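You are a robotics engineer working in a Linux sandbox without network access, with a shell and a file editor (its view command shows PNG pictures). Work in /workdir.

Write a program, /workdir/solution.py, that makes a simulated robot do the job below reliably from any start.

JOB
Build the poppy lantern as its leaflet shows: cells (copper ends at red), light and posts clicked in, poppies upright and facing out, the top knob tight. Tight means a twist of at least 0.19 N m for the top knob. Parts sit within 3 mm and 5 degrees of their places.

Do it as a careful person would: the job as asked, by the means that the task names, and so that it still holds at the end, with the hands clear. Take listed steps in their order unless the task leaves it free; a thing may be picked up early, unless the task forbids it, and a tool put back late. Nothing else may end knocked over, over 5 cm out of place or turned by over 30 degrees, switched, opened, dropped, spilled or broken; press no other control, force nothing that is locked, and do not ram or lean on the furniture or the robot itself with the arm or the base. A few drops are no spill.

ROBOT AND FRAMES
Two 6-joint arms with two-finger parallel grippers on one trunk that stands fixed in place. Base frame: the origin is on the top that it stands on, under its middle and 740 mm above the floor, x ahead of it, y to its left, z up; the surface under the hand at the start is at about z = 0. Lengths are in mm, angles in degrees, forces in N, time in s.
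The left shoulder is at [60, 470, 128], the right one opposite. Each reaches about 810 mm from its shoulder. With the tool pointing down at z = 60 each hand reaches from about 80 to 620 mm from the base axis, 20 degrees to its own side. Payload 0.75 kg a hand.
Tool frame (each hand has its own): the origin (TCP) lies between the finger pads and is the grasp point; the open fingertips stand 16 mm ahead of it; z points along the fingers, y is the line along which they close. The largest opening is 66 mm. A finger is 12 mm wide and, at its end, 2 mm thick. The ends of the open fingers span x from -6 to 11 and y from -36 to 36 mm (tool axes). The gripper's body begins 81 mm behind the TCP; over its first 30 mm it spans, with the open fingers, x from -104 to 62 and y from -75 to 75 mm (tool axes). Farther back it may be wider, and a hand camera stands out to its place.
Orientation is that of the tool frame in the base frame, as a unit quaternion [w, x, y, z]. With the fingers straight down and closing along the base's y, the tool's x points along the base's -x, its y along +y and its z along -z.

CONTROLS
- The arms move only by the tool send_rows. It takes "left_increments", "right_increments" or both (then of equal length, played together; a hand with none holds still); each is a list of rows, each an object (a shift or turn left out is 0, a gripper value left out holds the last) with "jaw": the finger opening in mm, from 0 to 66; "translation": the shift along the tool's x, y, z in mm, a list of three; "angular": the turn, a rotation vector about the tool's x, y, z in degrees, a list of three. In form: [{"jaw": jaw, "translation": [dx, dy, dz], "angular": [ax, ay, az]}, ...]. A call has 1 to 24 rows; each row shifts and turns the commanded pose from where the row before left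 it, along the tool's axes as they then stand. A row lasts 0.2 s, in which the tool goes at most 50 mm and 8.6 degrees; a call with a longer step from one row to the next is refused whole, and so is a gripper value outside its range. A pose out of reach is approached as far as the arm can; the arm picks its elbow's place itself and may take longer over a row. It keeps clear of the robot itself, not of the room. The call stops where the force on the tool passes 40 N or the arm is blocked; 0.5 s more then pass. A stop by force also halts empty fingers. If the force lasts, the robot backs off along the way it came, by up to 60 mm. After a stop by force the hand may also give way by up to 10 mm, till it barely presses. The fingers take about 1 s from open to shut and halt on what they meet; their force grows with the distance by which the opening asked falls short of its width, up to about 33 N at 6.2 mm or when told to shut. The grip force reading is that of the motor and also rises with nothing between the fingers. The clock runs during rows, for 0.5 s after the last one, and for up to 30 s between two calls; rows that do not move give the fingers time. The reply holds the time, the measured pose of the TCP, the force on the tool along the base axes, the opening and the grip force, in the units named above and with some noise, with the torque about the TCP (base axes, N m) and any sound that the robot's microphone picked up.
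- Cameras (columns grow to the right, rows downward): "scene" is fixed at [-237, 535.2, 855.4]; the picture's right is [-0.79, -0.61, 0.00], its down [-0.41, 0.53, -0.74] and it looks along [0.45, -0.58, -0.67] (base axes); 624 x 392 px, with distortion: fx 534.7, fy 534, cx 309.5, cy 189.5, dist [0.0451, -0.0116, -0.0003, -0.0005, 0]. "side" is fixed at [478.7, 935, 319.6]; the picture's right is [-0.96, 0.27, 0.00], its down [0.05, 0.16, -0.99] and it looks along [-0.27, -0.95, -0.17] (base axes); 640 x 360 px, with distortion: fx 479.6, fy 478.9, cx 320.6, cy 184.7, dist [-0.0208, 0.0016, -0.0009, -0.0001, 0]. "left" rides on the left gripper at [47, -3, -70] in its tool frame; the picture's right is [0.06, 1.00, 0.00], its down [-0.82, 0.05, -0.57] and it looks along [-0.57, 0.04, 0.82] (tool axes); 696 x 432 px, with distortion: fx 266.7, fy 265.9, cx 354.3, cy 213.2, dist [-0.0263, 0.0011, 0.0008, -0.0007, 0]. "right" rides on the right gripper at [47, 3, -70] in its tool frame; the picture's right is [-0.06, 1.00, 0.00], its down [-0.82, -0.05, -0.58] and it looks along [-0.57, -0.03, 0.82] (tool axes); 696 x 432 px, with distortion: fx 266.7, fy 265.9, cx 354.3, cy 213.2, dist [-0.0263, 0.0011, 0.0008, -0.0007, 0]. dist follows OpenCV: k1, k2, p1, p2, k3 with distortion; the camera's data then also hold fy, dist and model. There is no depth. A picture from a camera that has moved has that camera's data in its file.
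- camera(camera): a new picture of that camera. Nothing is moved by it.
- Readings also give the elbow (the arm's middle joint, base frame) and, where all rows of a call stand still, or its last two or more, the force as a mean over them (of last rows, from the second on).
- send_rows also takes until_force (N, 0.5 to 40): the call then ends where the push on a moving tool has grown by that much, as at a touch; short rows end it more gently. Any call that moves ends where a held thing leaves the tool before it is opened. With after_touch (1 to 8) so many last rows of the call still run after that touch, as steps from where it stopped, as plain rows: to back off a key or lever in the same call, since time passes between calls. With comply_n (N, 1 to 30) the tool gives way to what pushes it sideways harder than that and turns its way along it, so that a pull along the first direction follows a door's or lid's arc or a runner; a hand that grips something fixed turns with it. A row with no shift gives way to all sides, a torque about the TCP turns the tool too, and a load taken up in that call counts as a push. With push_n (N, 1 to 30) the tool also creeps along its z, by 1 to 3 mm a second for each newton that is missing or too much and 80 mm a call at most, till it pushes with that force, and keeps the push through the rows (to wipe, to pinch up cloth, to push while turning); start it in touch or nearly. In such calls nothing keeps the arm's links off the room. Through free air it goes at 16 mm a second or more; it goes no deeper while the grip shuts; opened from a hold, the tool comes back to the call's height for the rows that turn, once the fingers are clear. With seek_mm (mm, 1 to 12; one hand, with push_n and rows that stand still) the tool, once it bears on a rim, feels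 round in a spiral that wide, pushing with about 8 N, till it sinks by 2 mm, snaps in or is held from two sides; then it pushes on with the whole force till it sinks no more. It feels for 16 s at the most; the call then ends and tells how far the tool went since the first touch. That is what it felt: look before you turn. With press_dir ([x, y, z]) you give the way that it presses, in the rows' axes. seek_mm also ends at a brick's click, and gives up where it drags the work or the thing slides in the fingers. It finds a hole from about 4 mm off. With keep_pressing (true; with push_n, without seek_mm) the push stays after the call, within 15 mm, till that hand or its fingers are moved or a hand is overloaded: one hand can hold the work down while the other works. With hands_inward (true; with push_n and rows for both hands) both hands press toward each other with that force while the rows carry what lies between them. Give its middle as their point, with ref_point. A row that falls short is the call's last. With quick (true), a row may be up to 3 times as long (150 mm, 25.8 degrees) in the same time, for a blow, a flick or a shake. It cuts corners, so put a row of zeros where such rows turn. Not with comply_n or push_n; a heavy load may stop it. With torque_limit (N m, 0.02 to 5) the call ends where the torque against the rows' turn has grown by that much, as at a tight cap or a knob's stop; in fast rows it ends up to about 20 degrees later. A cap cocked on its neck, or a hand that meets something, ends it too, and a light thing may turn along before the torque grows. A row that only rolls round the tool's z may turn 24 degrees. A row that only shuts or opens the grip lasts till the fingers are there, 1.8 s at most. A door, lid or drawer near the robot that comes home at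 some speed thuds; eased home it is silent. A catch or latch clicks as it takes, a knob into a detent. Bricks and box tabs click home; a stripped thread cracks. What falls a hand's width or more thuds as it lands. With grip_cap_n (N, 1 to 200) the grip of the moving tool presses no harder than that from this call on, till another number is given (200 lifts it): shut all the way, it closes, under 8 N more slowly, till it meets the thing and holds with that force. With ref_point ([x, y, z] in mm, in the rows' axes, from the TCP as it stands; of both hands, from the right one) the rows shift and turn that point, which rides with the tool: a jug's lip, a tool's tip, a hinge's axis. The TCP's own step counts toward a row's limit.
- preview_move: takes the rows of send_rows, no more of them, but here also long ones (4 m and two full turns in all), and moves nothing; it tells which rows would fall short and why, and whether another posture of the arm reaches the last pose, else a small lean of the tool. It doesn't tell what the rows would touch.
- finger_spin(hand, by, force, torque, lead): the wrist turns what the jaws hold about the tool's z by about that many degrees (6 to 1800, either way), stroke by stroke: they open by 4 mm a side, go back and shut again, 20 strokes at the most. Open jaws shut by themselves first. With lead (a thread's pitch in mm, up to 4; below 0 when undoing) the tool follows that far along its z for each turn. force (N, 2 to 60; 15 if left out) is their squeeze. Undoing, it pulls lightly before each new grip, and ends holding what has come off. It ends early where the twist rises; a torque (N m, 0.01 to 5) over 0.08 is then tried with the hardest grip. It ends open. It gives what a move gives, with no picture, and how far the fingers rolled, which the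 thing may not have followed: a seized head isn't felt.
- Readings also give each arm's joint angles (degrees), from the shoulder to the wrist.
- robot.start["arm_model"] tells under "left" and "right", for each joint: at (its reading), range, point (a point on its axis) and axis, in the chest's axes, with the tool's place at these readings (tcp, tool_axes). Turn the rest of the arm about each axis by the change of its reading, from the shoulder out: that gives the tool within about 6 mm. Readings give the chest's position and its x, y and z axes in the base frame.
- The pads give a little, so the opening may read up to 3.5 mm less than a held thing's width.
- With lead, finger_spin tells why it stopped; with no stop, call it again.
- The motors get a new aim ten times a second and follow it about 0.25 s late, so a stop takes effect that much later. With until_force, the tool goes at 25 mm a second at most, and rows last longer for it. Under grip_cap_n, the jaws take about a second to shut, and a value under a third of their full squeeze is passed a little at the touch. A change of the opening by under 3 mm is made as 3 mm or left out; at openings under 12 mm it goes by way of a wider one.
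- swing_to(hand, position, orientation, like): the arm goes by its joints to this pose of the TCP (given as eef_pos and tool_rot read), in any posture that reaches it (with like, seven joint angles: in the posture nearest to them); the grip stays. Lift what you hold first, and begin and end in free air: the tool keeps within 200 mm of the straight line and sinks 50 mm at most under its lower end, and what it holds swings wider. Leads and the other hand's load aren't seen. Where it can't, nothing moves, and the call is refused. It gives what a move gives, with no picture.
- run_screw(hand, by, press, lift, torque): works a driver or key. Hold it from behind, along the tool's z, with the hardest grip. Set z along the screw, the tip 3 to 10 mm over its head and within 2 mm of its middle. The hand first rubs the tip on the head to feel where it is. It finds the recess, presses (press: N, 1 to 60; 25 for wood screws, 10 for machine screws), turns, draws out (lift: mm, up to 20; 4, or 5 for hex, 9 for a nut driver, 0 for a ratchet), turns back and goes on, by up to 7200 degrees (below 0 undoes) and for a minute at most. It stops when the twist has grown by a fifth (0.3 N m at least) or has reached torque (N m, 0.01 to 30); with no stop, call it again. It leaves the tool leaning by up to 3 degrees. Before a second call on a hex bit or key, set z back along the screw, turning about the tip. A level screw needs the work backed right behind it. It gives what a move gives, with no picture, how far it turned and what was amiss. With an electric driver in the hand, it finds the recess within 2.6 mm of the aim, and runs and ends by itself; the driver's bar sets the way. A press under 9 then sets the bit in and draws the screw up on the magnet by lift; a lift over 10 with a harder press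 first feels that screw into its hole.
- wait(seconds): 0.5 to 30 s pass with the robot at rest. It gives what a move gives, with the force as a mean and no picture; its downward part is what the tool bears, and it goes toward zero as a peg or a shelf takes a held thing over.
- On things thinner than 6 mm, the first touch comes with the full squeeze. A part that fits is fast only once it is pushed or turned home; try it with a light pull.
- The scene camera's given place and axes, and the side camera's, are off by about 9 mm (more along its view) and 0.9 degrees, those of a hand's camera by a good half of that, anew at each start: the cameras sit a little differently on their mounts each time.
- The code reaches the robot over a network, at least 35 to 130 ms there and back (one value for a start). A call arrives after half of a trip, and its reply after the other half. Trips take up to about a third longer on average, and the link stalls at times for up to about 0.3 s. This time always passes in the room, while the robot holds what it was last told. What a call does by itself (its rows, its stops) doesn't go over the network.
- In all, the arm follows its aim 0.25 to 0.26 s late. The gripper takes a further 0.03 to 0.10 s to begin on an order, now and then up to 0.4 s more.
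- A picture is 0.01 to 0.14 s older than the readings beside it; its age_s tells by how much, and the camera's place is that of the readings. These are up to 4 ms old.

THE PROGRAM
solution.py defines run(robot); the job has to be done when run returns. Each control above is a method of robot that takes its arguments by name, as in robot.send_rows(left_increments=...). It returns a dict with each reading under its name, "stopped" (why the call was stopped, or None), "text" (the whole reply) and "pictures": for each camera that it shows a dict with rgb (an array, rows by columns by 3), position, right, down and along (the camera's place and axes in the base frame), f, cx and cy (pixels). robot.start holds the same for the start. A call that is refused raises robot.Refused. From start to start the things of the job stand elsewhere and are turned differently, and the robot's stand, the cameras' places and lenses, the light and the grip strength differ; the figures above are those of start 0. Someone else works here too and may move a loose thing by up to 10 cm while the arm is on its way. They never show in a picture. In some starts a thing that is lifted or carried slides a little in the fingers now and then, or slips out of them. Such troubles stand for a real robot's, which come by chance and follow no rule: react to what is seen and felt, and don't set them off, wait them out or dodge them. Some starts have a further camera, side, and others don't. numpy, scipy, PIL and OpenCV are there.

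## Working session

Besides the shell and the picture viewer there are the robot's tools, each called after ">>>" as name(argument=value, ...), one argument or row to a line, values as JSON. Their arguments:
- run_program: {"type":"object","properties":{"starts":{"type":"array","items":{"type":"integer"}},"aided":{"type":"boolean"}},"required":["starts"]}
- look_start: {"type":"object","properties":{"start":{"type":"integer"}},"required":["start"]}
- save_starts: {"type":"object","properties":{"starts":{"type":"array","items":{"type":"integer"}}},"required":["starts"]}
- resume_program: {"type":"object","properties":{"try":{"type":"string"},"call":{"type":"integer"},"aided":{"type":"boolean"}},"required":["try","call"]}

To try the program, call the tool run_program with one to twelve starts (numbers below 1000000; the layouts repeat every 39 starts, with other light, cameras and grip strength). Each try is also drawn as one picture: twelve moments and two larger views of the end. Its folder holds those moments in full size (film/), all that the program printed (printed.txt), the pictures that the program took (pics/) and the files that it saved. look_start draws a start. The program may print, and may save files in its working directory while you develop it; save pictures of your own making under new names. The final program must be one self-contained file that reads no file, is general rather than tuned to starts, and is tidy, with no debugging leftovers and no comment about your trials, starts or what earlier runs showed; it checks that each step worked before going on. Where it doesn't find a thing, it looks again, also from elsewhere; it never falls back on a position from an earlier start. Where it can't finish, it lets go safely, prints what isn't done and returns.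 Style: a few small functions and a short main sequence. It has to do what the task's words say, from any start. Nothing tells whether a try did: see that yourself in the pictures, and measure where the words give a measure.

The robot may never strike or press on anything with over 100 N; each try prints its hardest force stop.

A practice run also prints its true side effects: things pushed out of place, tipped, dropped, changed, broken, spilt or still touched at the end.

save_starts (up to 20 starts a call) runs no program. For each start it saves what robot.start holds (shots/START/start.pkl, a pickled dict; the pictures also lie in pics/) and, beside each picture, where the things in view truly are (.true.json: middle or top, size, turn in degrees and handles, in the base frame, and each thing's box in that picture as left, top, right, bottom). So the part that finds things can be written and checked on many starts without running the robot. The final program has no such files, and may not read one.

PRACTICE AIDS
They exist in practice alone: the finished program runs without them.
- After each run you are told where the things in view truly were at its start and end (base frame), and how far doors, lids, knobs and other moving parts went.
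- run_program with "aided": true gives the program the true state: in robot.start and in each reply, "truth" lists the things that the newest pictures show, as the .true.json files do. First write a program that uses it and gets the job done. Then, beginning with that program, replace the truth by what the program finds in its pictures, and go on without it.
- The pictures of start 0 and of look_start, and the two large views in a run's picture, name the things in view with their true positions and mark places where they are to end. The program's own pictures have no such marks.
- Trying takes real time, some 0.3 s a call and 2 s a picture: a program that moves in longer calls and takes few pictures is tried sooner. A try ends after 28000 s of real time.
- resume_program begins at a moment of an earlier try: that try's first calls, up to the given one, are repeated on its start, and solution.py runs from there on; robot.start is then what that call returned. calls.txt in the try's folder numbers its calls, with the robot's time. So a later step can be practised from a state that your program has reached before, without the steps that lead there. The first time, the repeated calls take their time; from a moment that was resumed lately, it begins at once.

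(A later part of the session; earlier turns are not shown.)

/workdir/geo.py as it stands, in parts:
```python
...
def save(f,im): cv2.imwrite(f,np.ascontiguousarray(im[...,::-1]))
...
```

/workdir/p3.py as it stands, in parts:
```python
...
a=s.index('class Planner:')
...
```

View /workdir/runs/037_start36/film.png

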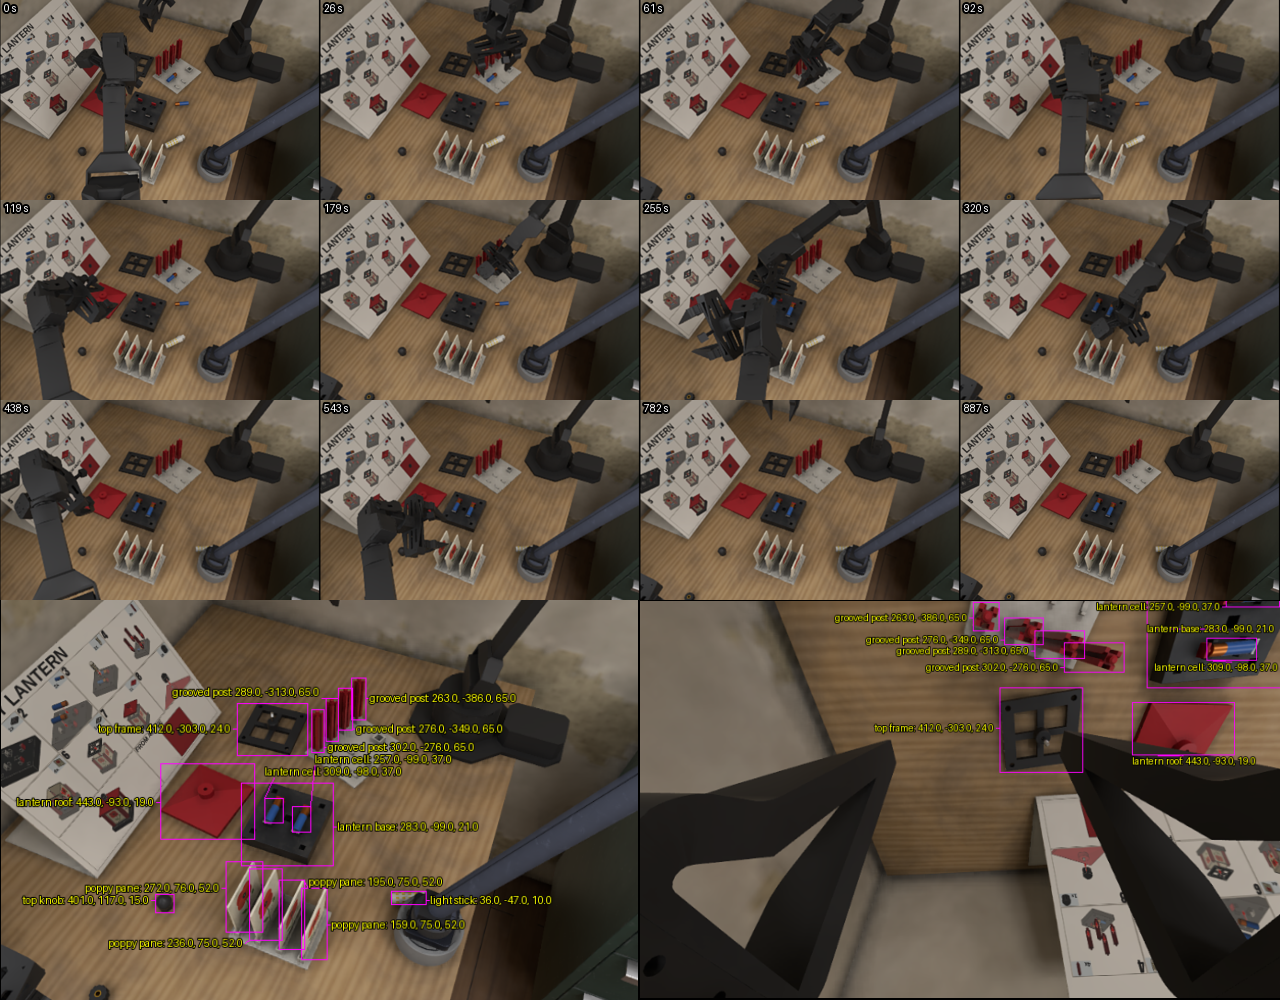

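```bash
cd /workdir && sed -n 130,150p runs/037_start36/calls.txt | cut -c1-260; ls runs/037_start36/pics | sed -n 1,200p | tr '\n' ' '; cat src/x_dev.py; cat src/i_plan.py
```

```text
130 282.3 s send_rows
131 283.5 s send_rows
132 284.7 s send_rows
133 286.3 s send_rows
134 289.1 s send_rows
135 294.0 s send_rows
136 299.5 s send_rows
137 303.5 s send_rows
138 306.4 s send_rows
139 306.4 s camera
140 308.1 s send_rows
141 310.7 s send_rows
142 310.7 s camera
143 312.8 s wait
144 314.5 s send_rows
145 316.9 s send_rows
146 318.5 s wait
147 320.1 s send_rows
148 324.7 s send_rows
149 325.9 s send_rows
150 327.1 s send_rows
000_left.json 000_left.png 000_right.json 000_right.png 000_scene.json 000_scene.png 000_side.json 000_side.png 010_right.json 010_right.png 012_right.json 012_right.png 014_right.json 014_right.png 017_right.json 017_right.png 021_right.json 021_right.png 023_right.json 023_right.png 026_right.json 026_right.png 028_right.json 028_right.png 031_right.json 031_right.png 033_right.json 033_right.png 036_right.json 036_right.png 040_right.json 040_right.png 043_right.json 043_right.png 045_right.json 045_right.png 048_right.json 048_right.png 055_left.json 055_left.png 057_left.json 057_left.png 061_left.json 061_left.png 067_left.json 067_left.png 069_left.json 069_left.png 072_left.json 072_left.png 074_left.json 074_left.png 080_left.json 080_left.png 082_left.json 082_left.png 084_left.json 084_left.png 087_left.json 087_left.png 091_right.json 091_right.png 096_right.json 096_right.png 100_right.json 100_right.png 107_left.json 107_left.png 108_right.json 108_right.png 129_right.json 129_right.png 133_right.json 133_right.png 138_right.json 138_right.png 145_left.json 145_left.png 146_right.json 146_right.png 170_right.json 170_right.png 173_right.json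 173_right.png 186_right.json 186_right.png 188_right.json 188_right.png 191_right.json 191_right.png 193_right.json 193_right.png 197_left.json 197_left.png 199_left.json 199_left.png 210_right.json 210_right.png 212_right.json 212_right.png 215_right.json 215_right.png 217_right.json 217_right.png 221_left.json 221_left.png 223_left.json 223_left.png 227_right.json 227_right.png 240_right.json 240_right.png 242_right.json 242_right.png 244_right.json 244_right.png 246_right.json 246_right.png 251_left.json 251_left.png 253_left.json 253_left.png 264_right.json 264_right.png 266_right.json 266_right.png 268_right.json 268_right.png 270_right.json 270_right.png 275_left.json 275_left.png 277_left.json 277_left.png 288_right.json 288_right.png 290_right.json 290_right.png 292_right.json 292_right.png 294_right.json 294_right.png 299_left.json 299_left.png 301_left.json 301_left.png 312_right.json 312_right.png 314_right.json 314_right.png 316_right.json 316_right.png 318_right.json 318_right.png 322_left.json 322_left.png 324_left.json 324_left.png 335_right.json 335_right.png 337_right.json 337_right.png 339_right.json 339_right.png 341_right.json 341_right.png 345_left.json 345_left.png 348_left.json 348_left.png 358_right.json 358_right.png 360_right.json 360_right.png 363_right.json 363_right.png 365_right.json 365_right.png 369_left.json 369_left.png 371_left.json 371_left.png 382_right.json 382_right.png 384_right.json 384_right.png 386_right.json 386_right.png 388_right.json 388_right.png 392_left.json 392_left.png 394_left.json 394_left.png import pickle, time, traceback, io, os, sys
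np.set_printoptions(suppress=True, linewidth=250, precision=2)
REC = []; NOTES = []
def log(*a):
    s = ' '.join(str(np.round(x, 2) if isinstance(x, (float, np.floating)) else x) for x in a)
    print(' '.join(s.replace('[ ', '[').replace('[ ', '[').replace('[ ', '[').split()).rjust(0) if not s.startswith(' ') else ' ' + ' '.join(s.split()).replace('[ ', '['), flush=True)
class Spy:
    def __init__(s, robot): s.robot, s.start, s.Refused, s.n, s.known, s.where, s.tcp = robot, robot.start, robot.Refused, 0, set(robot.start), {}, {}; s.cells = {}; s.old = {}; s.track(robot.start)
    def track(s, r):
        for h in 'left', 'right':
            if h + '_eef_pos' in r: s.tcp[h] = np.array(r[h + '_eef_pos'])
        for t in r.get('truth') or []:
            if 'centre' not in t or t['name'].split()[-1] not in 'base pane frame roof cell stick post knob rack stand'.split(): continue
            c = np.array(t['centre'], float); old = s.where.setdefault(t['name'], []); full = len(old) >= {'poppy pane': 4, 'grooved post': 4, 'lantern cell': 2}.get(t['name'], 1)
            d = min((norm(c - o) for o in old), default=1e3)
            if t['name'] == 'lantern cell' and 33 < c[2] < 42 and min(norm(c - p) for p in s.tcp.values()) > 60: s.cells[tuple((c[:2] / 25).round())] = t
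            if d > 8:
                if full and c[2] < 110 and min(norm(c - p) for p in s.tcp.values()) > 110 and norm(c[:2] - s.where.get('lantern base', [np.zeros(3)])[-1][:2]) > 75 * (t['name'] != 'lantern base') - 1: log('TRUTH moved', t['name'], min(old, key=lambda o: norm(c - o)), '->', c, 'tilt', t['tilt'], 'call', s.n)
                old.append(c)
    def __getattr__(s, name):
        def call(**k):
            r = getattr(s.robot, name)(**k); s.n += 1; s.last = r
            if name == 'camera': s.track(r)
            else: s.track({a: b for a, b in r.items() if a != 'truth'})
            extra = {a: b for a, b in r.items() if a not in s.known and a not in ('truth', 'taken') and 'allow a turn' not in a and 'mean force' not in a and not a.startswith('stopped in')}
            fresh = {a: b for a, b in extra.items() if not (isinstance(b, (str, int)) and a != 'heard' and s.old.get(a) == b)}; s.old.update(extra); extra = fresh
            if extra or r.get('stopped'): log('   CALL', s.n, name, str(r.get("stopped"))[:60] + str(r.get("stopped"))[115:260], *extra.values())
            return r
        return call
def keep(tag, views, items):
    REC.append((tag, [(cv2.imencode('.png', v.rgb)[1], v.arm.hand, v.T.copy(), v.tool.copy(), v.focus, v.centre, v.dist, v.arm.width, v.arm.wood, v.arm.mount, [(k.name, g) for k, g in v.load]) for v in views], [(t.kind.name, t.T.copy()) for t in items]))
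ALL = {k.name: k for k in list(globals().values()) if isinstance(k, Kind)}
STATES = {}
def checkpoint(B):
    pack = lambda t: t and dict(kind=t.kind.name, T=t.T, grip=t.grip, home=t.home, front=t.front, misses=list(t.misses), hops=t.hops, seat=t.seat and (t.seat.carrier and t.seat.carrier.kind.name, t.seat.place, t.seat.depth))
    STATES[B.robot.n] = dict(things=[pack(t) for t in B.things], arms=[dict(offsets=a.offsets, mount=a.mount, wood=a.wood, aim=a.aim, lead=a.lead, adrift=a.adrift, load=pack(a.load)) for a in B.arms])
def restore(B, st):
    def unpack(d):
        if d is None: return None
        t = Thing(ALL[d['kind']], d['T'], d['seat']); t.grip, t.home, t.front, t.misses = d['grip'], d['home'], d.get('front', .5), d.get('misses', []); t.hops = d.get('hops', 0); return t
    B.things = [unpack(d) for d in st['things']]
    for t in B.things:
        if t.seat: t.seat = Seat(t.seat[0] and B.of_kind(ALL[t.seat[0]])[0], *t.seat[1:])
    for a, d in zip(B.arms, st['arms']): a.__dict__.update(d, load=unpack(d['load']))
    for a in B.arms: a.look()
    B.surveys = 1
job = run
def run(robot):
    spy = Spy(robot)
    try: main(spy)
    except Exception: traceback.print_exc(file=sys.stdout)
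    for t in spy.cells.values(): log('CELL', t['centre'], t['tilt'], t['foot_top_z'], t['yaw'])
    pickle.dump(REC, open('rec.pkl', 'wb')); pickle.dump(STATES, open('states.pkl', 'wb'))
    for _ in range(30): print(' ' * 90)
# ---------------------------------------------------------------- choosing grasps

LEANS = 0, -15, 15, -30, 30, -45, 45, -60, 60
LYING = turn('y', -90)
HOVER = 55
CLICK = 22


def turns(axis, angles):
    return [turn(axis, angle) for angle in angles]


def grasps(points, frames, leans, beyond, across=3, extra=0):
    """Tool poses from above, the fingertips so far beyond a point, each with a cost; the first point is best."""
    return [(shift(*point) @ frame @ turn('y', lean) @ DOWN @ shift(-across, 0, beyond - 15 - abs(lean) / 30),
             extra + norm(np.subtract(point, points[0])) / 8) for point in points for frame in frames for lean in leans]


class Part:
    """How a kind of thing is handled.

    dip is how far the fingers go down around it; twins are the turns that leave it the same;
    rests are its poses when it is set down on the table for a new grasp;
    press is the force with which it is felt into its seat; spin is how far it may turn about its z in the fingers.
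    """

    def __init__(self, kind, width, dip, grasps, twins, rests=(), press=0, spin=0):
        self.kind, self.width, self.dip, self.grasps, self.twins, self.rests = kind, width, dip, grasps, twins, rests
        self.press, self.spin, self.opening = press, spin, max(width + 11, 17)
        self.body = hand_balls(self.opening)


def crosswise(rolls):
    return [turn('z', roll) @ inv(LYING) @ half for roll in rolls for half in QUARTERS[::2]]


EIGHTHS = turns('z', range(0, 360, 45))
PARTS = {part.kind: part for part in [
    Part(CELL, 14, 15, grasps(block((0, -6, 6, -12, 12), (0,), (0,)), QUARTERS[::2], LEANS[:7], 4.5),
         turns('x', (0, -11, 11, -22, 22, -33, 33)), [E @ shift(z=7) for E in EIGHTHS], CLICK),
    Part(STICK, 18, 19, grasps(block((0,), (0,), (42, 50, 30)), crosswise((0, -14, 14)), LEANS, 5.5)
         + grasps(block((0,), (0,), (42, 30)), crosswise((-27, 27)), LEANS, 3.5, extra=4)
         + grasps(block((0,), (0,), (6, 17, 53)), crosswise((-29, 29)), LEANS[:3], 1.5, extra=8),
         QUARTERS, [E @ shift(z=10) @ turn('y', -91.5) @ shift(z=-30) for E in EIGHTHS], CLICK, 8),
    Part(POST, 16, 34, grasps([(0, 0, 82)], QUARTERS[:1], LEANS, 11) + grasps([(0, 0, 66)], crosswise((0,)), LEANS, 5),
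         QUARTERS, [E @ shift(z=8) @ LYING @ shift(z=-46) for E in EIGHTHS], CLICK),
    Part(PANE, 3, 22, grasps(block((0,), (0, -12, 12), (83,)), QUARTERS[1::2], LEANS, 10), QUARTERS[:1],
         [E @ shift(-38, 0, 1.5) @ turn('y', 55) for E in EIGHTHS]),
    Part(FRAME, 21, 25, grasps([(0, 0, 17)], turns('z', (0, 22, 45, 68)), LEANS[:7], 6), QUARTERS, QUARTERS[:1], 9, 2),
    Part(ROOF, 28, 16, grasps([(0, 0, 32.5)], turns('z', (0, 22, 45, 68)), LEANS[:7], 6), QUARTERS, QUARTERS[:1], 9, 2),
    Part(KNOB, 24, 25, grasps([(0, 0, 14.5)], [turn('z', 22.5)], LEANS, 7, 0), EIGHTHS, QUARTERS[:1])]}


def topside(thing):
    """The roll of a round thing that brings its upper side to +x, where its grasps come from."""
    return turn('z', heading(thing.T[2, :2]) if thing.kind is STICK else 0)


def strain(q, T):
    """How awkward a posture is: by the tool's lean, a stretched elbow and joints near their ends."""
    near = np.maximum(0, 15 - np.minimum(q - LOWEST, HIGHEST - q))
    return 6 * (1 + T[2, 2]) + max(0, 45 - q[2]) / 12 + near.sum() / 10 + abs(q[3]) / 90 + abs(q[5]) / 400


class Planner:
    """Finds the arm and the grasp that take a thing to a seat, if need be by way of another place."""

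    def __init__(self, bench, thing):
        self.bench, self.thing, self.part = bench, thing, PARTS[thing.kind]
        self.spaces = {arm: Space(arm, bench.besides(thing)) for arm in bench.arms}
        self.spin = topside(thing)
        self.grasps = [self.spin @ G for G, _ in self.part.grasps]
        self.extras = [extra for _, extra in self.part.grasps] + [0]
        self.holds = list(itertools.product(bench.arms, range(len(self.grasps))))
        if thing.grip is None:
            self.here = self.options(thing.T, thing.seat.depth if thing.seat else 0, self.holds)
        else:
            self.here = {(arm, len(self.grasps)): (0, np.eye(4)) for arm in bench.arms if arm.load is thing}
            self.grasps.append(inv(thing.grip))

    def cost(self, arm, T, depth):
        """What it costs to come straight down to the tool pose T; infinite without reach or room."""
        way, gaps = [], []
        for z in 0, 8, self.part.dip, depth + 25, max(HOVER, depth + 30):
            way.append(arm.solve(shift(z=z) @ T))
            if way[-1] is None:
                return np.inf
        for q in way + [way[3] - RUN_UP]:
            gaps.append(self.spaces[arm].gap(q, self.part.body))
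            if gaps[-1] < (2 if len(gaps) > 1 else -1):
                return np.inf
        failures = sum(not apart(T, stop, 60, 20) for stop in arm.failures)
        return strain(way[0], T) + max(0, 1 - gaps[0]) + max(0, 8 - min(gaps[1:])) / 2 + 15 * failures

    def options(self, T, depth, holds):
        """For each hold (arm, grasp's index) that works with the thing at T: its cost and the best twin."""
        found = {}
        for arm, k in holds:
            cost, i = min((self.cost(arm, T @ S @ self.grasps[k], depth), i) for i, S in enumerate(self.part.twins))
            if cost < np.inf:
                found[arm, k] = cost + self.extras[k] / 2, self.part.twins[i]
        return found

    def spots(self, drop):
        """Free places on the table to let go of the thing from that height: near each arm and between them."""
        kind, space = self.thing.kind, self.spaces[self.bench.arms[0]]
        spots, radius = block(span(130, 450, 17), span(-380, 160, 28), (drop,)), max(norm(kind.half[:2]), kind.half[2])
        room = np.array([space.clearance(np.array([[x, y, 5, radius]])) for x, y, _ in spots])
        chosen = {np.argmax(np.minimum(room, 45) - norm(spots - (x, y, 0), axis=1) / 6)
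                  for x, y in ((230, -120), (330, -280), (200, 20))}
        return [Seat(None, shift(*spots[k]) @ rest @ inv(self.spin), 10)
                for k in chosen if room[k] > 8 for rest in self.part.rests]

    def stations(self, drop):
        """Places from which the thing can be grasped anew; a pane stays upright."""
        if self.thing.kind is not PANE:
            return self.bench.empty_seats(self.thing.kind, (STAND,)) + self.spots(drop)
        seats = self.bench.empty_seats(PANE, (BASE, RACK))
        flipped = [Seat(seat.carrier, seat.place @ QUARTERS[2], seat.depth) for seat in seats]
        return flipped + [seat for seat in seats if seat.on is RACK]

    def doubt(self, seat):
        """What a seat costs because it is narrow, or because the thing has failed to go in near it."""
        return 3 * (seat.on in (STAND, RACK)) + 5 * sum(norm(seat.T[:3, 3] - place) < 60 for place in self.thing.misses)

    def direct(self, seat, extra=0):
        """The moves straight to a seat, each as cost, hold, seat and twin."""
        return [(self.here[h][0] + 1.5 * cost + self.doubt(seat) + extra, h, seat, twin)
                for h, (cost, twin) in self.options(seat.T, seat.depth, self.here).items()]

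    def detours(self, seats, drop):
        """The moves to a station, with what it costs to go on from there."""
        here, finish, moves = self.here, {}, []
        for seat in seats:
            for h, (cost, _) in self.options(seat.T, seat.depth, self.holds).items():
                finish[h] = min(1.5 * cost, finish.get(h, np.inf))
        useful = sorted(here, key=lambda h: here[h][0])[:12] + sorted(finish, key=finish.get)[:20]
        for seat in self.stations(drop):
            there = self.options(seat.T, seat.depth, dict.fromkeys(useful))
            onward = min((there[h][0] + finish[h] for h in there if h in finish),
                         default=30 + norm(seat.T[:2, 3] - (250, -170)) / 20)
            onward += 4 + 5 * self.thing.hops + self.doubt(seat)
            moves += [(here[h][0] + there[h][0] + onward, h, seat, there[h][1]) for h in there if h in here]
        return moves

    def rivalry(self, seats, rivals):
        """For each seat, how much more it costs to bring the rivals to theirs if that one is taken."""
        planners = [Planner(self.bench, rival) for rival in rivals[:len(seats) - 1]]
        costs = [[min([20] + [move[0] for move in planner.direct(seat)]) for seat in seats] for planner in planners]
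        totals = np.full(len(seats), np.inf)
        for own, *others in itertools.permutations(range(len(seats)), len(costs) + 1):
            totals[own] = min(totals[own], sum(row[k] for row, k in zip(costs, others)))
        return totals - totals.min(initial=np.inf)

    def plan(self, seats, rivals=()):
        """The next move toward one of the seats: the arm, its grasp, where to, and the twin to put there.

        After setbacks the choice is varied.
        """
        thing, held = self.thing, self.thing.grip is not None
        moves = [move for seat, extra in zip(seats, self.rivalry(seats, rivals)) for move in self.direct(seat, extra)]
        if min((move[0] for move in moves), default=np.inf) > (14 if held else 10):
            drops = (0, 10, 20) if held and not moves else (0,)
            moves += next(filter(None, (self.detours(seats, drop) for drop in drops)), [])
        if not moves:
            raise Trouble(f'no grasp takes the {thing.kind.name} on')
        variety = min(5, max(0, thing.hops - 1) + self.bench.setbacks)
        cost, (arm, k), seat, twin = min(moves, key=lambda move: move[0] + variety * self.bench.rng.random())
        self.total = cost  #dev
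        return arm, self.here[arm, k][1] @ self.grasps[k], seat, twin
```

```bash
cd /workdir && python - <<'P'
from PIL import Image
import glob
fs=['runs/037_start36/pics/170_right.png','runs/037_start36/pics/173_right.png','runs/037_start36/pics/186_right.png','runs/037_start36/pics/227_right.png']
ims=[Image.open(f) for f in fs]
W,H=ims[0].size
o=Image.new('RGB',(2*W,2*H))
for i,m in enumerate(ims): o.paste(m,((i%2)*W,(i//2)*H))
o.save('v/a.png')
P
cat src/c_space.py src/h_bench.py
```

```text
# ---------------------------------------------------------------- free space

def finger_balls():
    balls = []
    for z, count in (14, 5), (10, 5), (5, 4), (-2, 3), (-10, 3), (-20, 3), (-32, 3), (-46, 4), (-62, 3):
        back = min(15 - z, 56)
        r = 1.1 + .165 * back
        xs = np.linspace(-2 - .42 * back + r, 9.3 + .28 * back - r, count)
        balls += [(x, .095 * back + r, z, r) for x in xs]
    return np.array(balls)


FINGER_BALLS = finger_balls()
BODY_BALLS = np.array([(x, y, -90, 19) for x in (-9, 9) for y in np.linspace(-64, 64, 8)]
                      + [(52, 0, -82, 16), (35, 0, -88, 10), (0, 0, -122, 35), (-28, 0, -112, 24),
                         (0, 0, -160, 42), (0, 0, -200, 42)]
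                      + [(x, y, z, 22) for x, z in ((-90, -114), (-68, -124), (-50, -130)) for y in (-9, 9)])
FOREARM_BALLS = np.array([(0, 0, z, r) for z, r in ((0, 40), (50, 28), (90, 26), (130, 26), (170, 28),
                                                    (205, 32), (240, 34))])
UPPER_BALLS = np.array([(0, 0, z, 28) for z in range(60, 301, 48)])
SHOULDER_BALLS = np.array([(0, 0, -8, 65)] + [(85 * np.cos(a), 85 * np.sin(a), z, 30)
                                              for a in np.arange(16) * np.pi / 8 for z in (-120, -63)])
POLE_BALLS = np.array([(5, 0, 20, 55), (0, 0, 65, 42)] + [(-.2 * z + 15, 0, z, 34) for z in range(100, 560, 40)])


def placed(T, balls):
    return np.c_[apply(T, balls[:, :3]), balls[:, 3]]


def hand_balls(width, load=None):
    """The hand and what it holds, in the tool frame."""
    finger = FINGER_BALLS + [0, width / 2, 0, 0]
    held = [placed(load.grip, load.kind.balls)] if load else []
    return np.vstack([finger, finger * [1, -1, 1, 1], BODY_BALLS, *held])


def arm_balls(arm, q):
    parts = UPPER_BALLS, FOREARM_BALLS, hand_balls(arm.width, arm.load)
    return np.vstack([placed(T, balls) for T, balls in zip(links(arm.hand, q), parts)])


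def column(arm, T, dive):
    """The room that an arm takes to work its way so far down from the tool pose T."""
    heights = np.linspace(20, -dive, int(dive / 25) + 2)
    return np.vstack([arm_balls(arm, inverse(arm.hand, shift(z=z) @ T)) for z in heights]) + (0, 0, 0, 10)


def ball_gap(a, b):
    return (cdist(a[:, :3], b[:, :3]) - a[:, 3:] - b[:, 3]).min()


def travel(a, b):
    return norm((a - b) * (2, 1.5, 1.5, 1.2, 1.2, .5))


class Space:
    """What one arm has to keep clear of: the table, the things on it, the robot itself and some further balls."""

    def __init__(self, arm, things, *balls):
        self.arm = arm
        boxes = [(inv(t.T @ shift(*middle)), half) for t in (PLINTHS, *things) for middle, half in t.kind.boxes]
        self.turns = np.array([T[:3, :3] for T, _ in boxes]).reshape(-1, 3).T
        self.shifts = np.array([T[:3, 3] for T, _ in boxes]).ravel()
        self.halves = np.array([half for _, half in boxes]).ravel()
        self.balls = np.vstack([POLE_BALLS, *(SHOULDER_BALLS + [*p, 0] for p in SHOULDER.values()), *balls])

    def gap(self, q, body):
        """The least distance from the arm with this hand to anything."""
        upper, fore, tool = links(self.arm.hand, q)
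        hand, fore, upper = placed(tool, body), placed(fore, FOREARM_BALLS), placed(upper, UPPER_BALLS)
        balls = np.vstack([hand, fore, upper[3:]])
        own = ball_gap(hand, np.vstack([fore[:-1], upper])) + 14
        return min(self.clearance(balls), (balls[:, 2] - balls[:, 3]).min(), own)

    def clearance(self, balls):
        beyond = np.maximum(np.abs(balls[:, :3] @ self.turns + self.shifts) - self.halves, 0) ** 2
        boxes = np.sqrt(beyond.reshape(len(balls), -1, 3).sum(2).min(1, initial=1e6)) - balls[:, 3]
        return min(boxes.min(), ball_gap(balls, self.balls))

    def passes(self, a, b, body, margin):
        """Whether the joint move from a to b keeps the margin; near its ends their own gaps will do."""
        steps = int(np.abs(b - a) @ [9, 9, 8, 5, 5, 2] / 15) + 2
        first, last = self.gap(a, body), self.gap(b, body)
        for k in np.argsort(np.arange(steps) * .618 % 1):
            q = a + (b - a) * (k + .5) / steps
            need = min(margin, first - 1 + k, last - 1 + steps - 1 - k)
            if self.gap(q, body) < need:
                return False
        return True

    def raised(self, q, by, body, margin):
        """q with the tool lifted, and drawn in or pushed out as far as the reach and the room demand."""
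        T = forward(self.arm.hand, q)
        inward = (SHOULDER[self.arm.hand] - T[:3, 3]) * [1, 1, 0]
        lifted = (self.arm.solve(shift(*(f * inward + by * UP)) @ T) for f in (0, .05, -.08, .1, -.16, .2, .3, -.3))
        return next((p for p in lifted if p is not None and self.gap(p, body) > margin), q)

    def headroom(self, body):
        """How far to lift the tool straight up to get it clear."""
        lifted = {z: self.arm.solve(shift(z=z) @ self.arm.T) for z in range(0, 131, 10)}
        return max(lifted, key=lambda z: -99 if lifted[z] is None else min(self.gap(lifted[z], body), 20))

    def extend(self, ways, q, body, margin):
        """One of the nearest of these ways, carried on to q; None if none of them gets there."""
        nearest = sorted(ways, key=lambda way: sum(map(travel, way, way[1:])) / 2 + travel(way[-1], q))[:3]
        return next((way + [q] for way in nearest if self.passes(way[-1], q, body, margin)), None)

    def route(self, goal, body, margin):
        """Joint waypoints from where the arm stands to the goal, or None. Ways grow from both ends till they meet."""
        ends, rng = (self.arm.q, goal), np.random.default_rng(0)
        if self.passes(*ends, body, margin):
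            return [goal]
        trees = [[[end]] for end in ends]
        for attempt, side in itertools.product(range(100), (0, 1)):
            q = self.raised(ends[side], (40, 80, 130, 200)[attempt % 4], body, margin)
            if attempt > 3:
                q = q + rng.uniform(0, .6) * (ends[1 - side] - q) + rng.normal(0, [20, 12, 16, 25, 20, 40])
            near = in_range(q) and self.gap(q, body) > margin and self.extend(trees[side], q, body, margin)
            if near:
                trees[side].append(near)
                far = self.extend(trees[1 - side], q, body, margin)
                if far:
                    first, second = (far, near) if side else (near, far)
                    return first[1:] + second[-2::-1]
        return None


# ---------------------------------------------------------------- moving about and looking

PARK = {'left': shift(300, 400, 300) @ DOWN, 'right': shift(320, -400, 290) @ DOWN}
OVERVIEW = {'right': [(330, -420, 90), (290, -300, 90), (340, -200, 90), (210, -90, 90), (180, -130, -90),
                      (340, -190, -90), (280, -280, -90)],
            'left': [(330, 140, -90), (200, 80, -90), (280, 60, 90)]}
SIGHTS = {'right': [(360, -430), (170, -330), (360, -230), (170, -170), (330, -60)],
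          'left': [(170, 0), (360, 40), (250, 120)]}
UNSEEN = Kind('unseen', [block((60, 700), (-400, 400), (0, 130)), block((200, 700), (-600, 600), (0, 130)),
                         block((530, 800), (-600, 700), (0, 280)), block((-400, 900), (-900, -560), (0, 900))], step=999)
BEYOND = Kind('beyond', [block((150, 800), (250, 800), (0, 70)), block((520, 800), (200, 800), (0, 280))], step=999)
SEATS = {(STAND, POST): [(shift(0, y, 19), 12) for y in POST_SOCKETS],
         (RACK, PANE): [(shift(x, 0, 5.5), 14) for x in RACK_SLOTS],
         (BASE, CELL): [(shift(0, y, 36) @ turn('y', -7), 15) for y in (-26, 26)],
         (BASE, STICK): [(shift(z=26.5), 12)],
         (BASE, POST): [(Q @ shift(46, 46, 26), 12) for Q in QUARTERS],
         (BASE, PANE): [(Q @ shift(46, 0, 27), 102) for Q in QUARTERS],
         (BASE, FRAME): [(shift(z=120.4), 9)],
         (BASE, ROOF): [(shift(z=125.1), 27)],
         (BASE, KNOB): [(shift(z=167.5), 3)]}
COUNTS = {CELL: 2, STICK: 1, POST: 4, PANE: 4, FRAME: 1, ROOF: 1, KNOB: 1}
FAR = 3, 3, 1.5, .4, .4, 4
SPREADS = {BASE: FLAT, STAND: FAR, RACK: FAR, FRAME: FAR, ROOF: FAR, KNOB: (3, 3, 1.5, .3, .3, 10),
           CELL: (3, 3, 2, .01, 4, 4), STICK: (3, 3, 3, 4, 4, 12), POST: (1.5, 1.5, .7, .8, .8, 3),
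           PANE: (1, 1, .5, .4, 1.5, 1)}
VARIANTS = {PANE: [shift(x) @ turn('y', lean) for x in (-4, 0, 4) for lean in (-3, 0, 3)],
            KNOB: [shift(z=z) @ turn('z', angle) for z in (0, -3, -6) for angle in (0, 15, 30)]}


def nudged(T, kind, step):
    """Poses near T, shifted level and turned about the thing's middle."""
    middle = apply(T, kind.middle)
    return [shift(*middle + (x, y, 0)) @ turn('z', angle) @ shift(*-middle) @ T
            for x, y, angle in 2.3 * step * block(range(-2, 3), range(-2, 3), (-1, 0, 1))]


def ground(thing):
    """Puts a cell or the stick that seems to be sunk in the table level onto it."""
    rest = {CELL: 7, STICK: 9.7}.get(thing.kind)
    if rest and thing.middle[2] < rest + 1.5:
        thing.T = shift(z=rest - .5 - thing.middle[2]) @ thing.T


def view_pose(point, distance, bearing, slope, roll, aside):
    """The tool pose whose camera sees a point from that bearing and slope, so many degrees aside of the tool's z."""
    return (shift(*point) @ turn('z', bearing) @ turn('y', slope) @ DOWN @ turn('z', roll) @ shift(z=-distance)
            @ turn('y', aside) @ shift(-47, 0, 70))


class Bench:
    """The two arms, and what is known of the things on the table."""

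    def __init__(self, robot):
        self.robot, self.arms = robot, [Arm(robot, 'right'), Arm(robot, 'left')]
        self.things, self.rng = [Thing(UNSEEN, np.eye(4))], np.random.default_rng(0)
        self.surveys = self.setbacks = 0

    def other(self, arm):
        return self.arms[arm is self.arms[0]]

    def of_kind(self, kind):
        return [t for t in self.things if t.kind is kind]

    def besides(self, thing):
        return [t for t in self.things if t is not thing]

    def empty_seats(self, kind, carriers, apart_from=None):
        seats = [Seat(carrier, place, depth) for carrier in self.things if carrier.kind in carriers
                 for place, depth in SEATS.get((carrier.kind, kind), ())]
        taken = [t.T[:3, 3] for t in self.of_kind(kind) if t is not apart_from]
        return [seat for seat in seats if all(norm(place - seat.T[:3, 3]) > 10 for place in taken)]

    def reach(self, arm, T, dive=0):
        """Moves the tool to T, if there is a free way and room to go so far down from there; tells whether it did."""
        goal, other = arm.solve(T), arm_balls(self.other(arm), self.other(arm).q)
        if goal is None or ball_gap(column(arm, T, dive), other) < 15:
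            return False
        space, body = Space(arm, self.things, other), hand_balls(arm.width, arm.load)
        way = space.route(goal, body, 20) or space.route(goal, body, 11)
        if way:
            arm.glide(way)
        return bool(way)

    def retire(self, arm):
        if arm.adrift:
            arm.resync()
        return self.reach(arm, PARK[arm.hand])

    def go(self, arm, T, dive):
        """Moves the tool to T, to go so far down from there; the other arm makes way if need be."""
        if not (self.reach(arm, T, dive) or self.retire(self.other(arm)) and self.reach(arm, T, dive)):
            raise Trouble(f'the {arm.hand} arm has no free way')

    def park(self):
        for arm in [arm for arm in self.arms if not self.retire(arm)]:
            self.retire(arm)

    def viewpoints(self, arm, point, count, distances, slopes, asides=(16, 16), dive=0):
        """Tool poses, with their joint angles, that show the point and leave the other arm room to dive."""
        space, found = Space(arm, self.things, column(self.other(arm), self.other(arm).T, dive)), []
        body = hand_balls(arm.width if arm.load else OPEN, arm.load)
        for _ in range(100 * count):
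            T = view_pose(point, *self.rng.uniform(*np.transpose([distances, (-180, 180), slopes, (-60, 60), asides])))
            q = arm.solve(T)
            if q is not None and space.gap(q, body) > 25:
                eye = (T @ arm.mount)[:3, 3]
                if not any(t.kind.hides(apply(inv(t.T), eye), apply(inv(t.T), [point]))[0]
                           for t in self.things if t.kind is not UNSEEN):
                    found.append((T, q))
            if len(found) == count:
                break
        return found

    def tour(self, arm, poses):
        """Pictures from those of these tool poses that the arm gets to."""
        return [arm.peek() for T in poses if self.reach(arm, T)]

    def overview(self, arm):
        self.park()
        views = self.tour(arm, (shift(x, y, 270) @ turn('z', yaw) @ DOWN for x, y, yaw in OVERVIEW[arm.hand]))
        arm.wood = table_tone(views)
        return views

    def circle(self, arm, point, count=8):
        """Pictures of a point from postures that differ as much as they can."""
        choice = self.viewpoints(arm, point, 150, (200, 330), (0, 50))
        chosen = sorted(choice, key=lambda c: travel(c[1], arm.q))[:1]
        while len(chosen) < min(count, len(choice)):
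            chosen.append(max(choice, key=lambda c: min(travel(c[1], q) for _, q in chosen)))
        return self.tour(arm, (T for T, _ in sorted(chosen, key=lambda c: -c[1][5])))

    def roam(self, arm):
        """Pictures of the arm's side of the table, from places drawn afresh."""
        self.park()
        choices = (self.viewpoints(arm, np.array([x, y, 0]), 6, (300, 400), (0, 40)) for x, y in SIGHTS[arm.hand])
        return self.tour(arm, (min(choice, key=lambda c: travel(c[1], arm.q))[0] for choice in choices if choice))

    def learn_arms(self):
        """Calibrates the arms on the base; returns the pictures that show the whole table."""
        views, close = [], []
        for attempt in range(3):
            for arm in self.arms:
                views += self.overview(arm)
                (_, base), = Chart([v for v in views if v.arm is self.arms[0]], *TABLE).places_like(LOOKS[BASE], 1)
                close += self.circle(arm, base[:3, 3] + 21 * UP)
            if calibrate(self.arms, views + close, base):
                return views
        raise Trouble('the cameras could not be calibrated')

    def riders(self, carrier):
        return [t for t in self.things if t.seat and t.seat.carrier is carrier]

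    def fixtures(self, thing):
        """The parts that are fitted to a thing for good and show well."""
        return [t for t in self.riders(thing) if t.home and t.kind in (POST, FRAME, ROOF)]

    def shape(self, thing):
        parts = [(t.kind, t.seat.place) for t in self.fixtures(thing)]
        return assembly([(thing.kind, np.eye(4))] + parts) if parts else thing.kind

    def blockers(self, thing, viewer=None):
        """What may hide a thing."""
        hands = [Thing(hand_kind(round(arm.width)), arm.T) for arm in self.arms if arm is not viewer]
        loads = [Thing(arm.load.kind, arm.T @ arm.load.grip) for arm in self.arms if arm.load not in (None, thing)]
        return [t for t in self.besides(thing) if t not in self.fixtures(thing)] + hands + loads

    def move(self, thing, T):
        for rider in self.riders(thing):
            rider.T = T @ inv(thing.T) @ rider.T
        thing.T = T

    def locate(self, thing, views, scale=1.):
        """Corrects a thing's pose by these pictures; tells whether they show it."""
        shape, spread, blockers = self.shape(thing), scale * np.array(SPREADS[thing.kind]), self.blockers(thing)
        guesses = [thing.T]
        if thing.seat and scale == 1:
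            guesses += [thing.seat.T @ variant for variant in VARIANTS.get(thing.kind, ())]
        fit = best_fit(shape, guesses, spread, views, blockers, shaken=8 // len(guesses))
        log('  locate', thing.kind.name, fit.score, fit.seen, untwist(inv(thing.T) @ fit.T))  #dev
        around = thing.T
        for enough in (.62, .5) if scale == 1 else ():
            if fit.score < enough:
                wide = wide_fit(shape, nudged(around, thing.kind, spread[0]), spread, views, blockers, 14)
                log('  wide', wide.score, wide.seen, untwist(inv(thing.T) @ wide.T))  #dev
                fit, around = wide if wide.score > fit.score + .04 and wide.seen > .7 * fit.seen else fit, wide.T
        if fit.score < .5 or fit.seen < 20:
            return False
        self.move(thing, fit.T)
        ground(thing)
        return True

    def count(self, kind):
        return len(self.of_kind(kind) + [arm for arm in self.arms if arm.load and arm.load.kind is kind])

    def missing(self, kind):
        return COUNTS[kind] - sum(t.home for t in self.of_kind(kind))

    def search_seats(self, kind, carrier, views):
        """Looks in a carrier's empty seats for missing things of a kind; at first they are expected there."""
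        found = []
        for seat in self.empty_seats(kind, (carrier,)) if self.count(kind) < COUNTS[kind] else ():
            guesses = [seat.T @ variant for variant in VARIANTS.get(kind, [np.eye(4)])]
            near = best_views(kind, seat.T, views, self.things)
            fit = best_fit(kind, guesses, SPREADS[kind], near, self.things, shaken=3 // len(guesses), reaches=(5, 3, 2.5))
            log('  seat', kind.name, seat.carrier.kind.name, fit.score, fit.seen)  #dev
            found += [(fit.score, Thing(kind, fit.T, seat))] * int(fit.score > (.53 if self.surveys else .42))
        found = [thing for _, thing in sorted(found, key=lambda pair: -pair[0])][:COUNTS[kind] - self.count(kind)]
        self.things += found
        return found

    def find_carrier(self, kind, chart):
        """Finds the base, the stand or the rack, which takes along what it carries."""
        for known in self.of_kind(kind):
            if not self.locate(known, best_views(kind, known.T, chart.views, self.besides(known))):
                riders = [(t.kind, t.seat.place) for t in self.riders(known)]
                for found in find(kind, chart, [], riders=riders):
                    twins = [found.T @ Q for Q in QUARTERS[::2 if kind is RACK else 4]]
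                    self.move(known, max(twins, key=lambda T: T[:3, 0] @ known.T[:3, 0]))
        if not self.of_kind(kind):
            riders = [(PANE, place) for place, _ in SEATS.get((kind, PANE), ()) if kind is RACK]
            self.things += find(kind, chart, self.things, riders=riders)

    def take_stock(self, views):
        """Finds in these pictures the carriers and all parts that lie loose."""
        chart = Chart(views, *TABLE)
        self.things = [t for t in self.things if t.kind not in (UNSEEN, *COUNTS) or t.seat and t.seat.carrier]
        if not self.things:
            self.things = [Thing(WALL, shift(y=table_edge(chart))), Thing(BEYOND, np.eye(4))]
        for kind in BASE, STAND, RACK:
            self.find_carrier(kind, chart)
        if not self.of_kind(LEAFLET):
            self.things += find(LEAFLET, chart, self.things)
        self.search_seats(POST, STAND, views)
        panes = self.search_seats(PANE, RACK, views)
        poppies = [facing(pane, views, self.besides(pane)) for pane in panes]
        for pane, poppy in zip(panes, poppies):
            pane.orient(poppy + np.mean(poppies))
        for kind in ROOF, FRAME, KNOB, CELL, STICK, POST:
            if self.count(kind) < COUNTS[kind]:
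                self.things += find(kind, chart, self.things, COUNTS[kind] - self.count(kind))
        if self.surveys:
            for thing in self.search_seats(next(filter(self.missing, COUNTS), KNOB), BASE, views):
                thing.home = thing.kind is KNOB
        for thing in self.things:
            ground(thing)
        for t in self.things: log(t.kind.name, t.middle, heading(t.T[:2, 0]), t.T[:3, 2], facing(t, views, self.besides(t))) if not t.home else 0  #dev
        keep('stock', views, self.things)  #dev

    def survey(self):
        """Finds everything on the table anew; the first time, calibrates the arms too."""
        self.park()
        self.things.append(Thing(UNSEEN, np.eye(4)))
        self.take_stock([view for arm in self.arms for view in self.roam(arm)] if self.surveys else self.learn_arms())
        self.surveys += 1

    def surveyed(self):
        """Whether everything is found, or at least the base, with more looking unlikely to help."""
        complete = all(self.count(kind) == COUNTS.get(kind, 1) for kind in (*LOOKS, PANE))
        return complete or self.surveys > 3 and self.of_kind(BASE)
```

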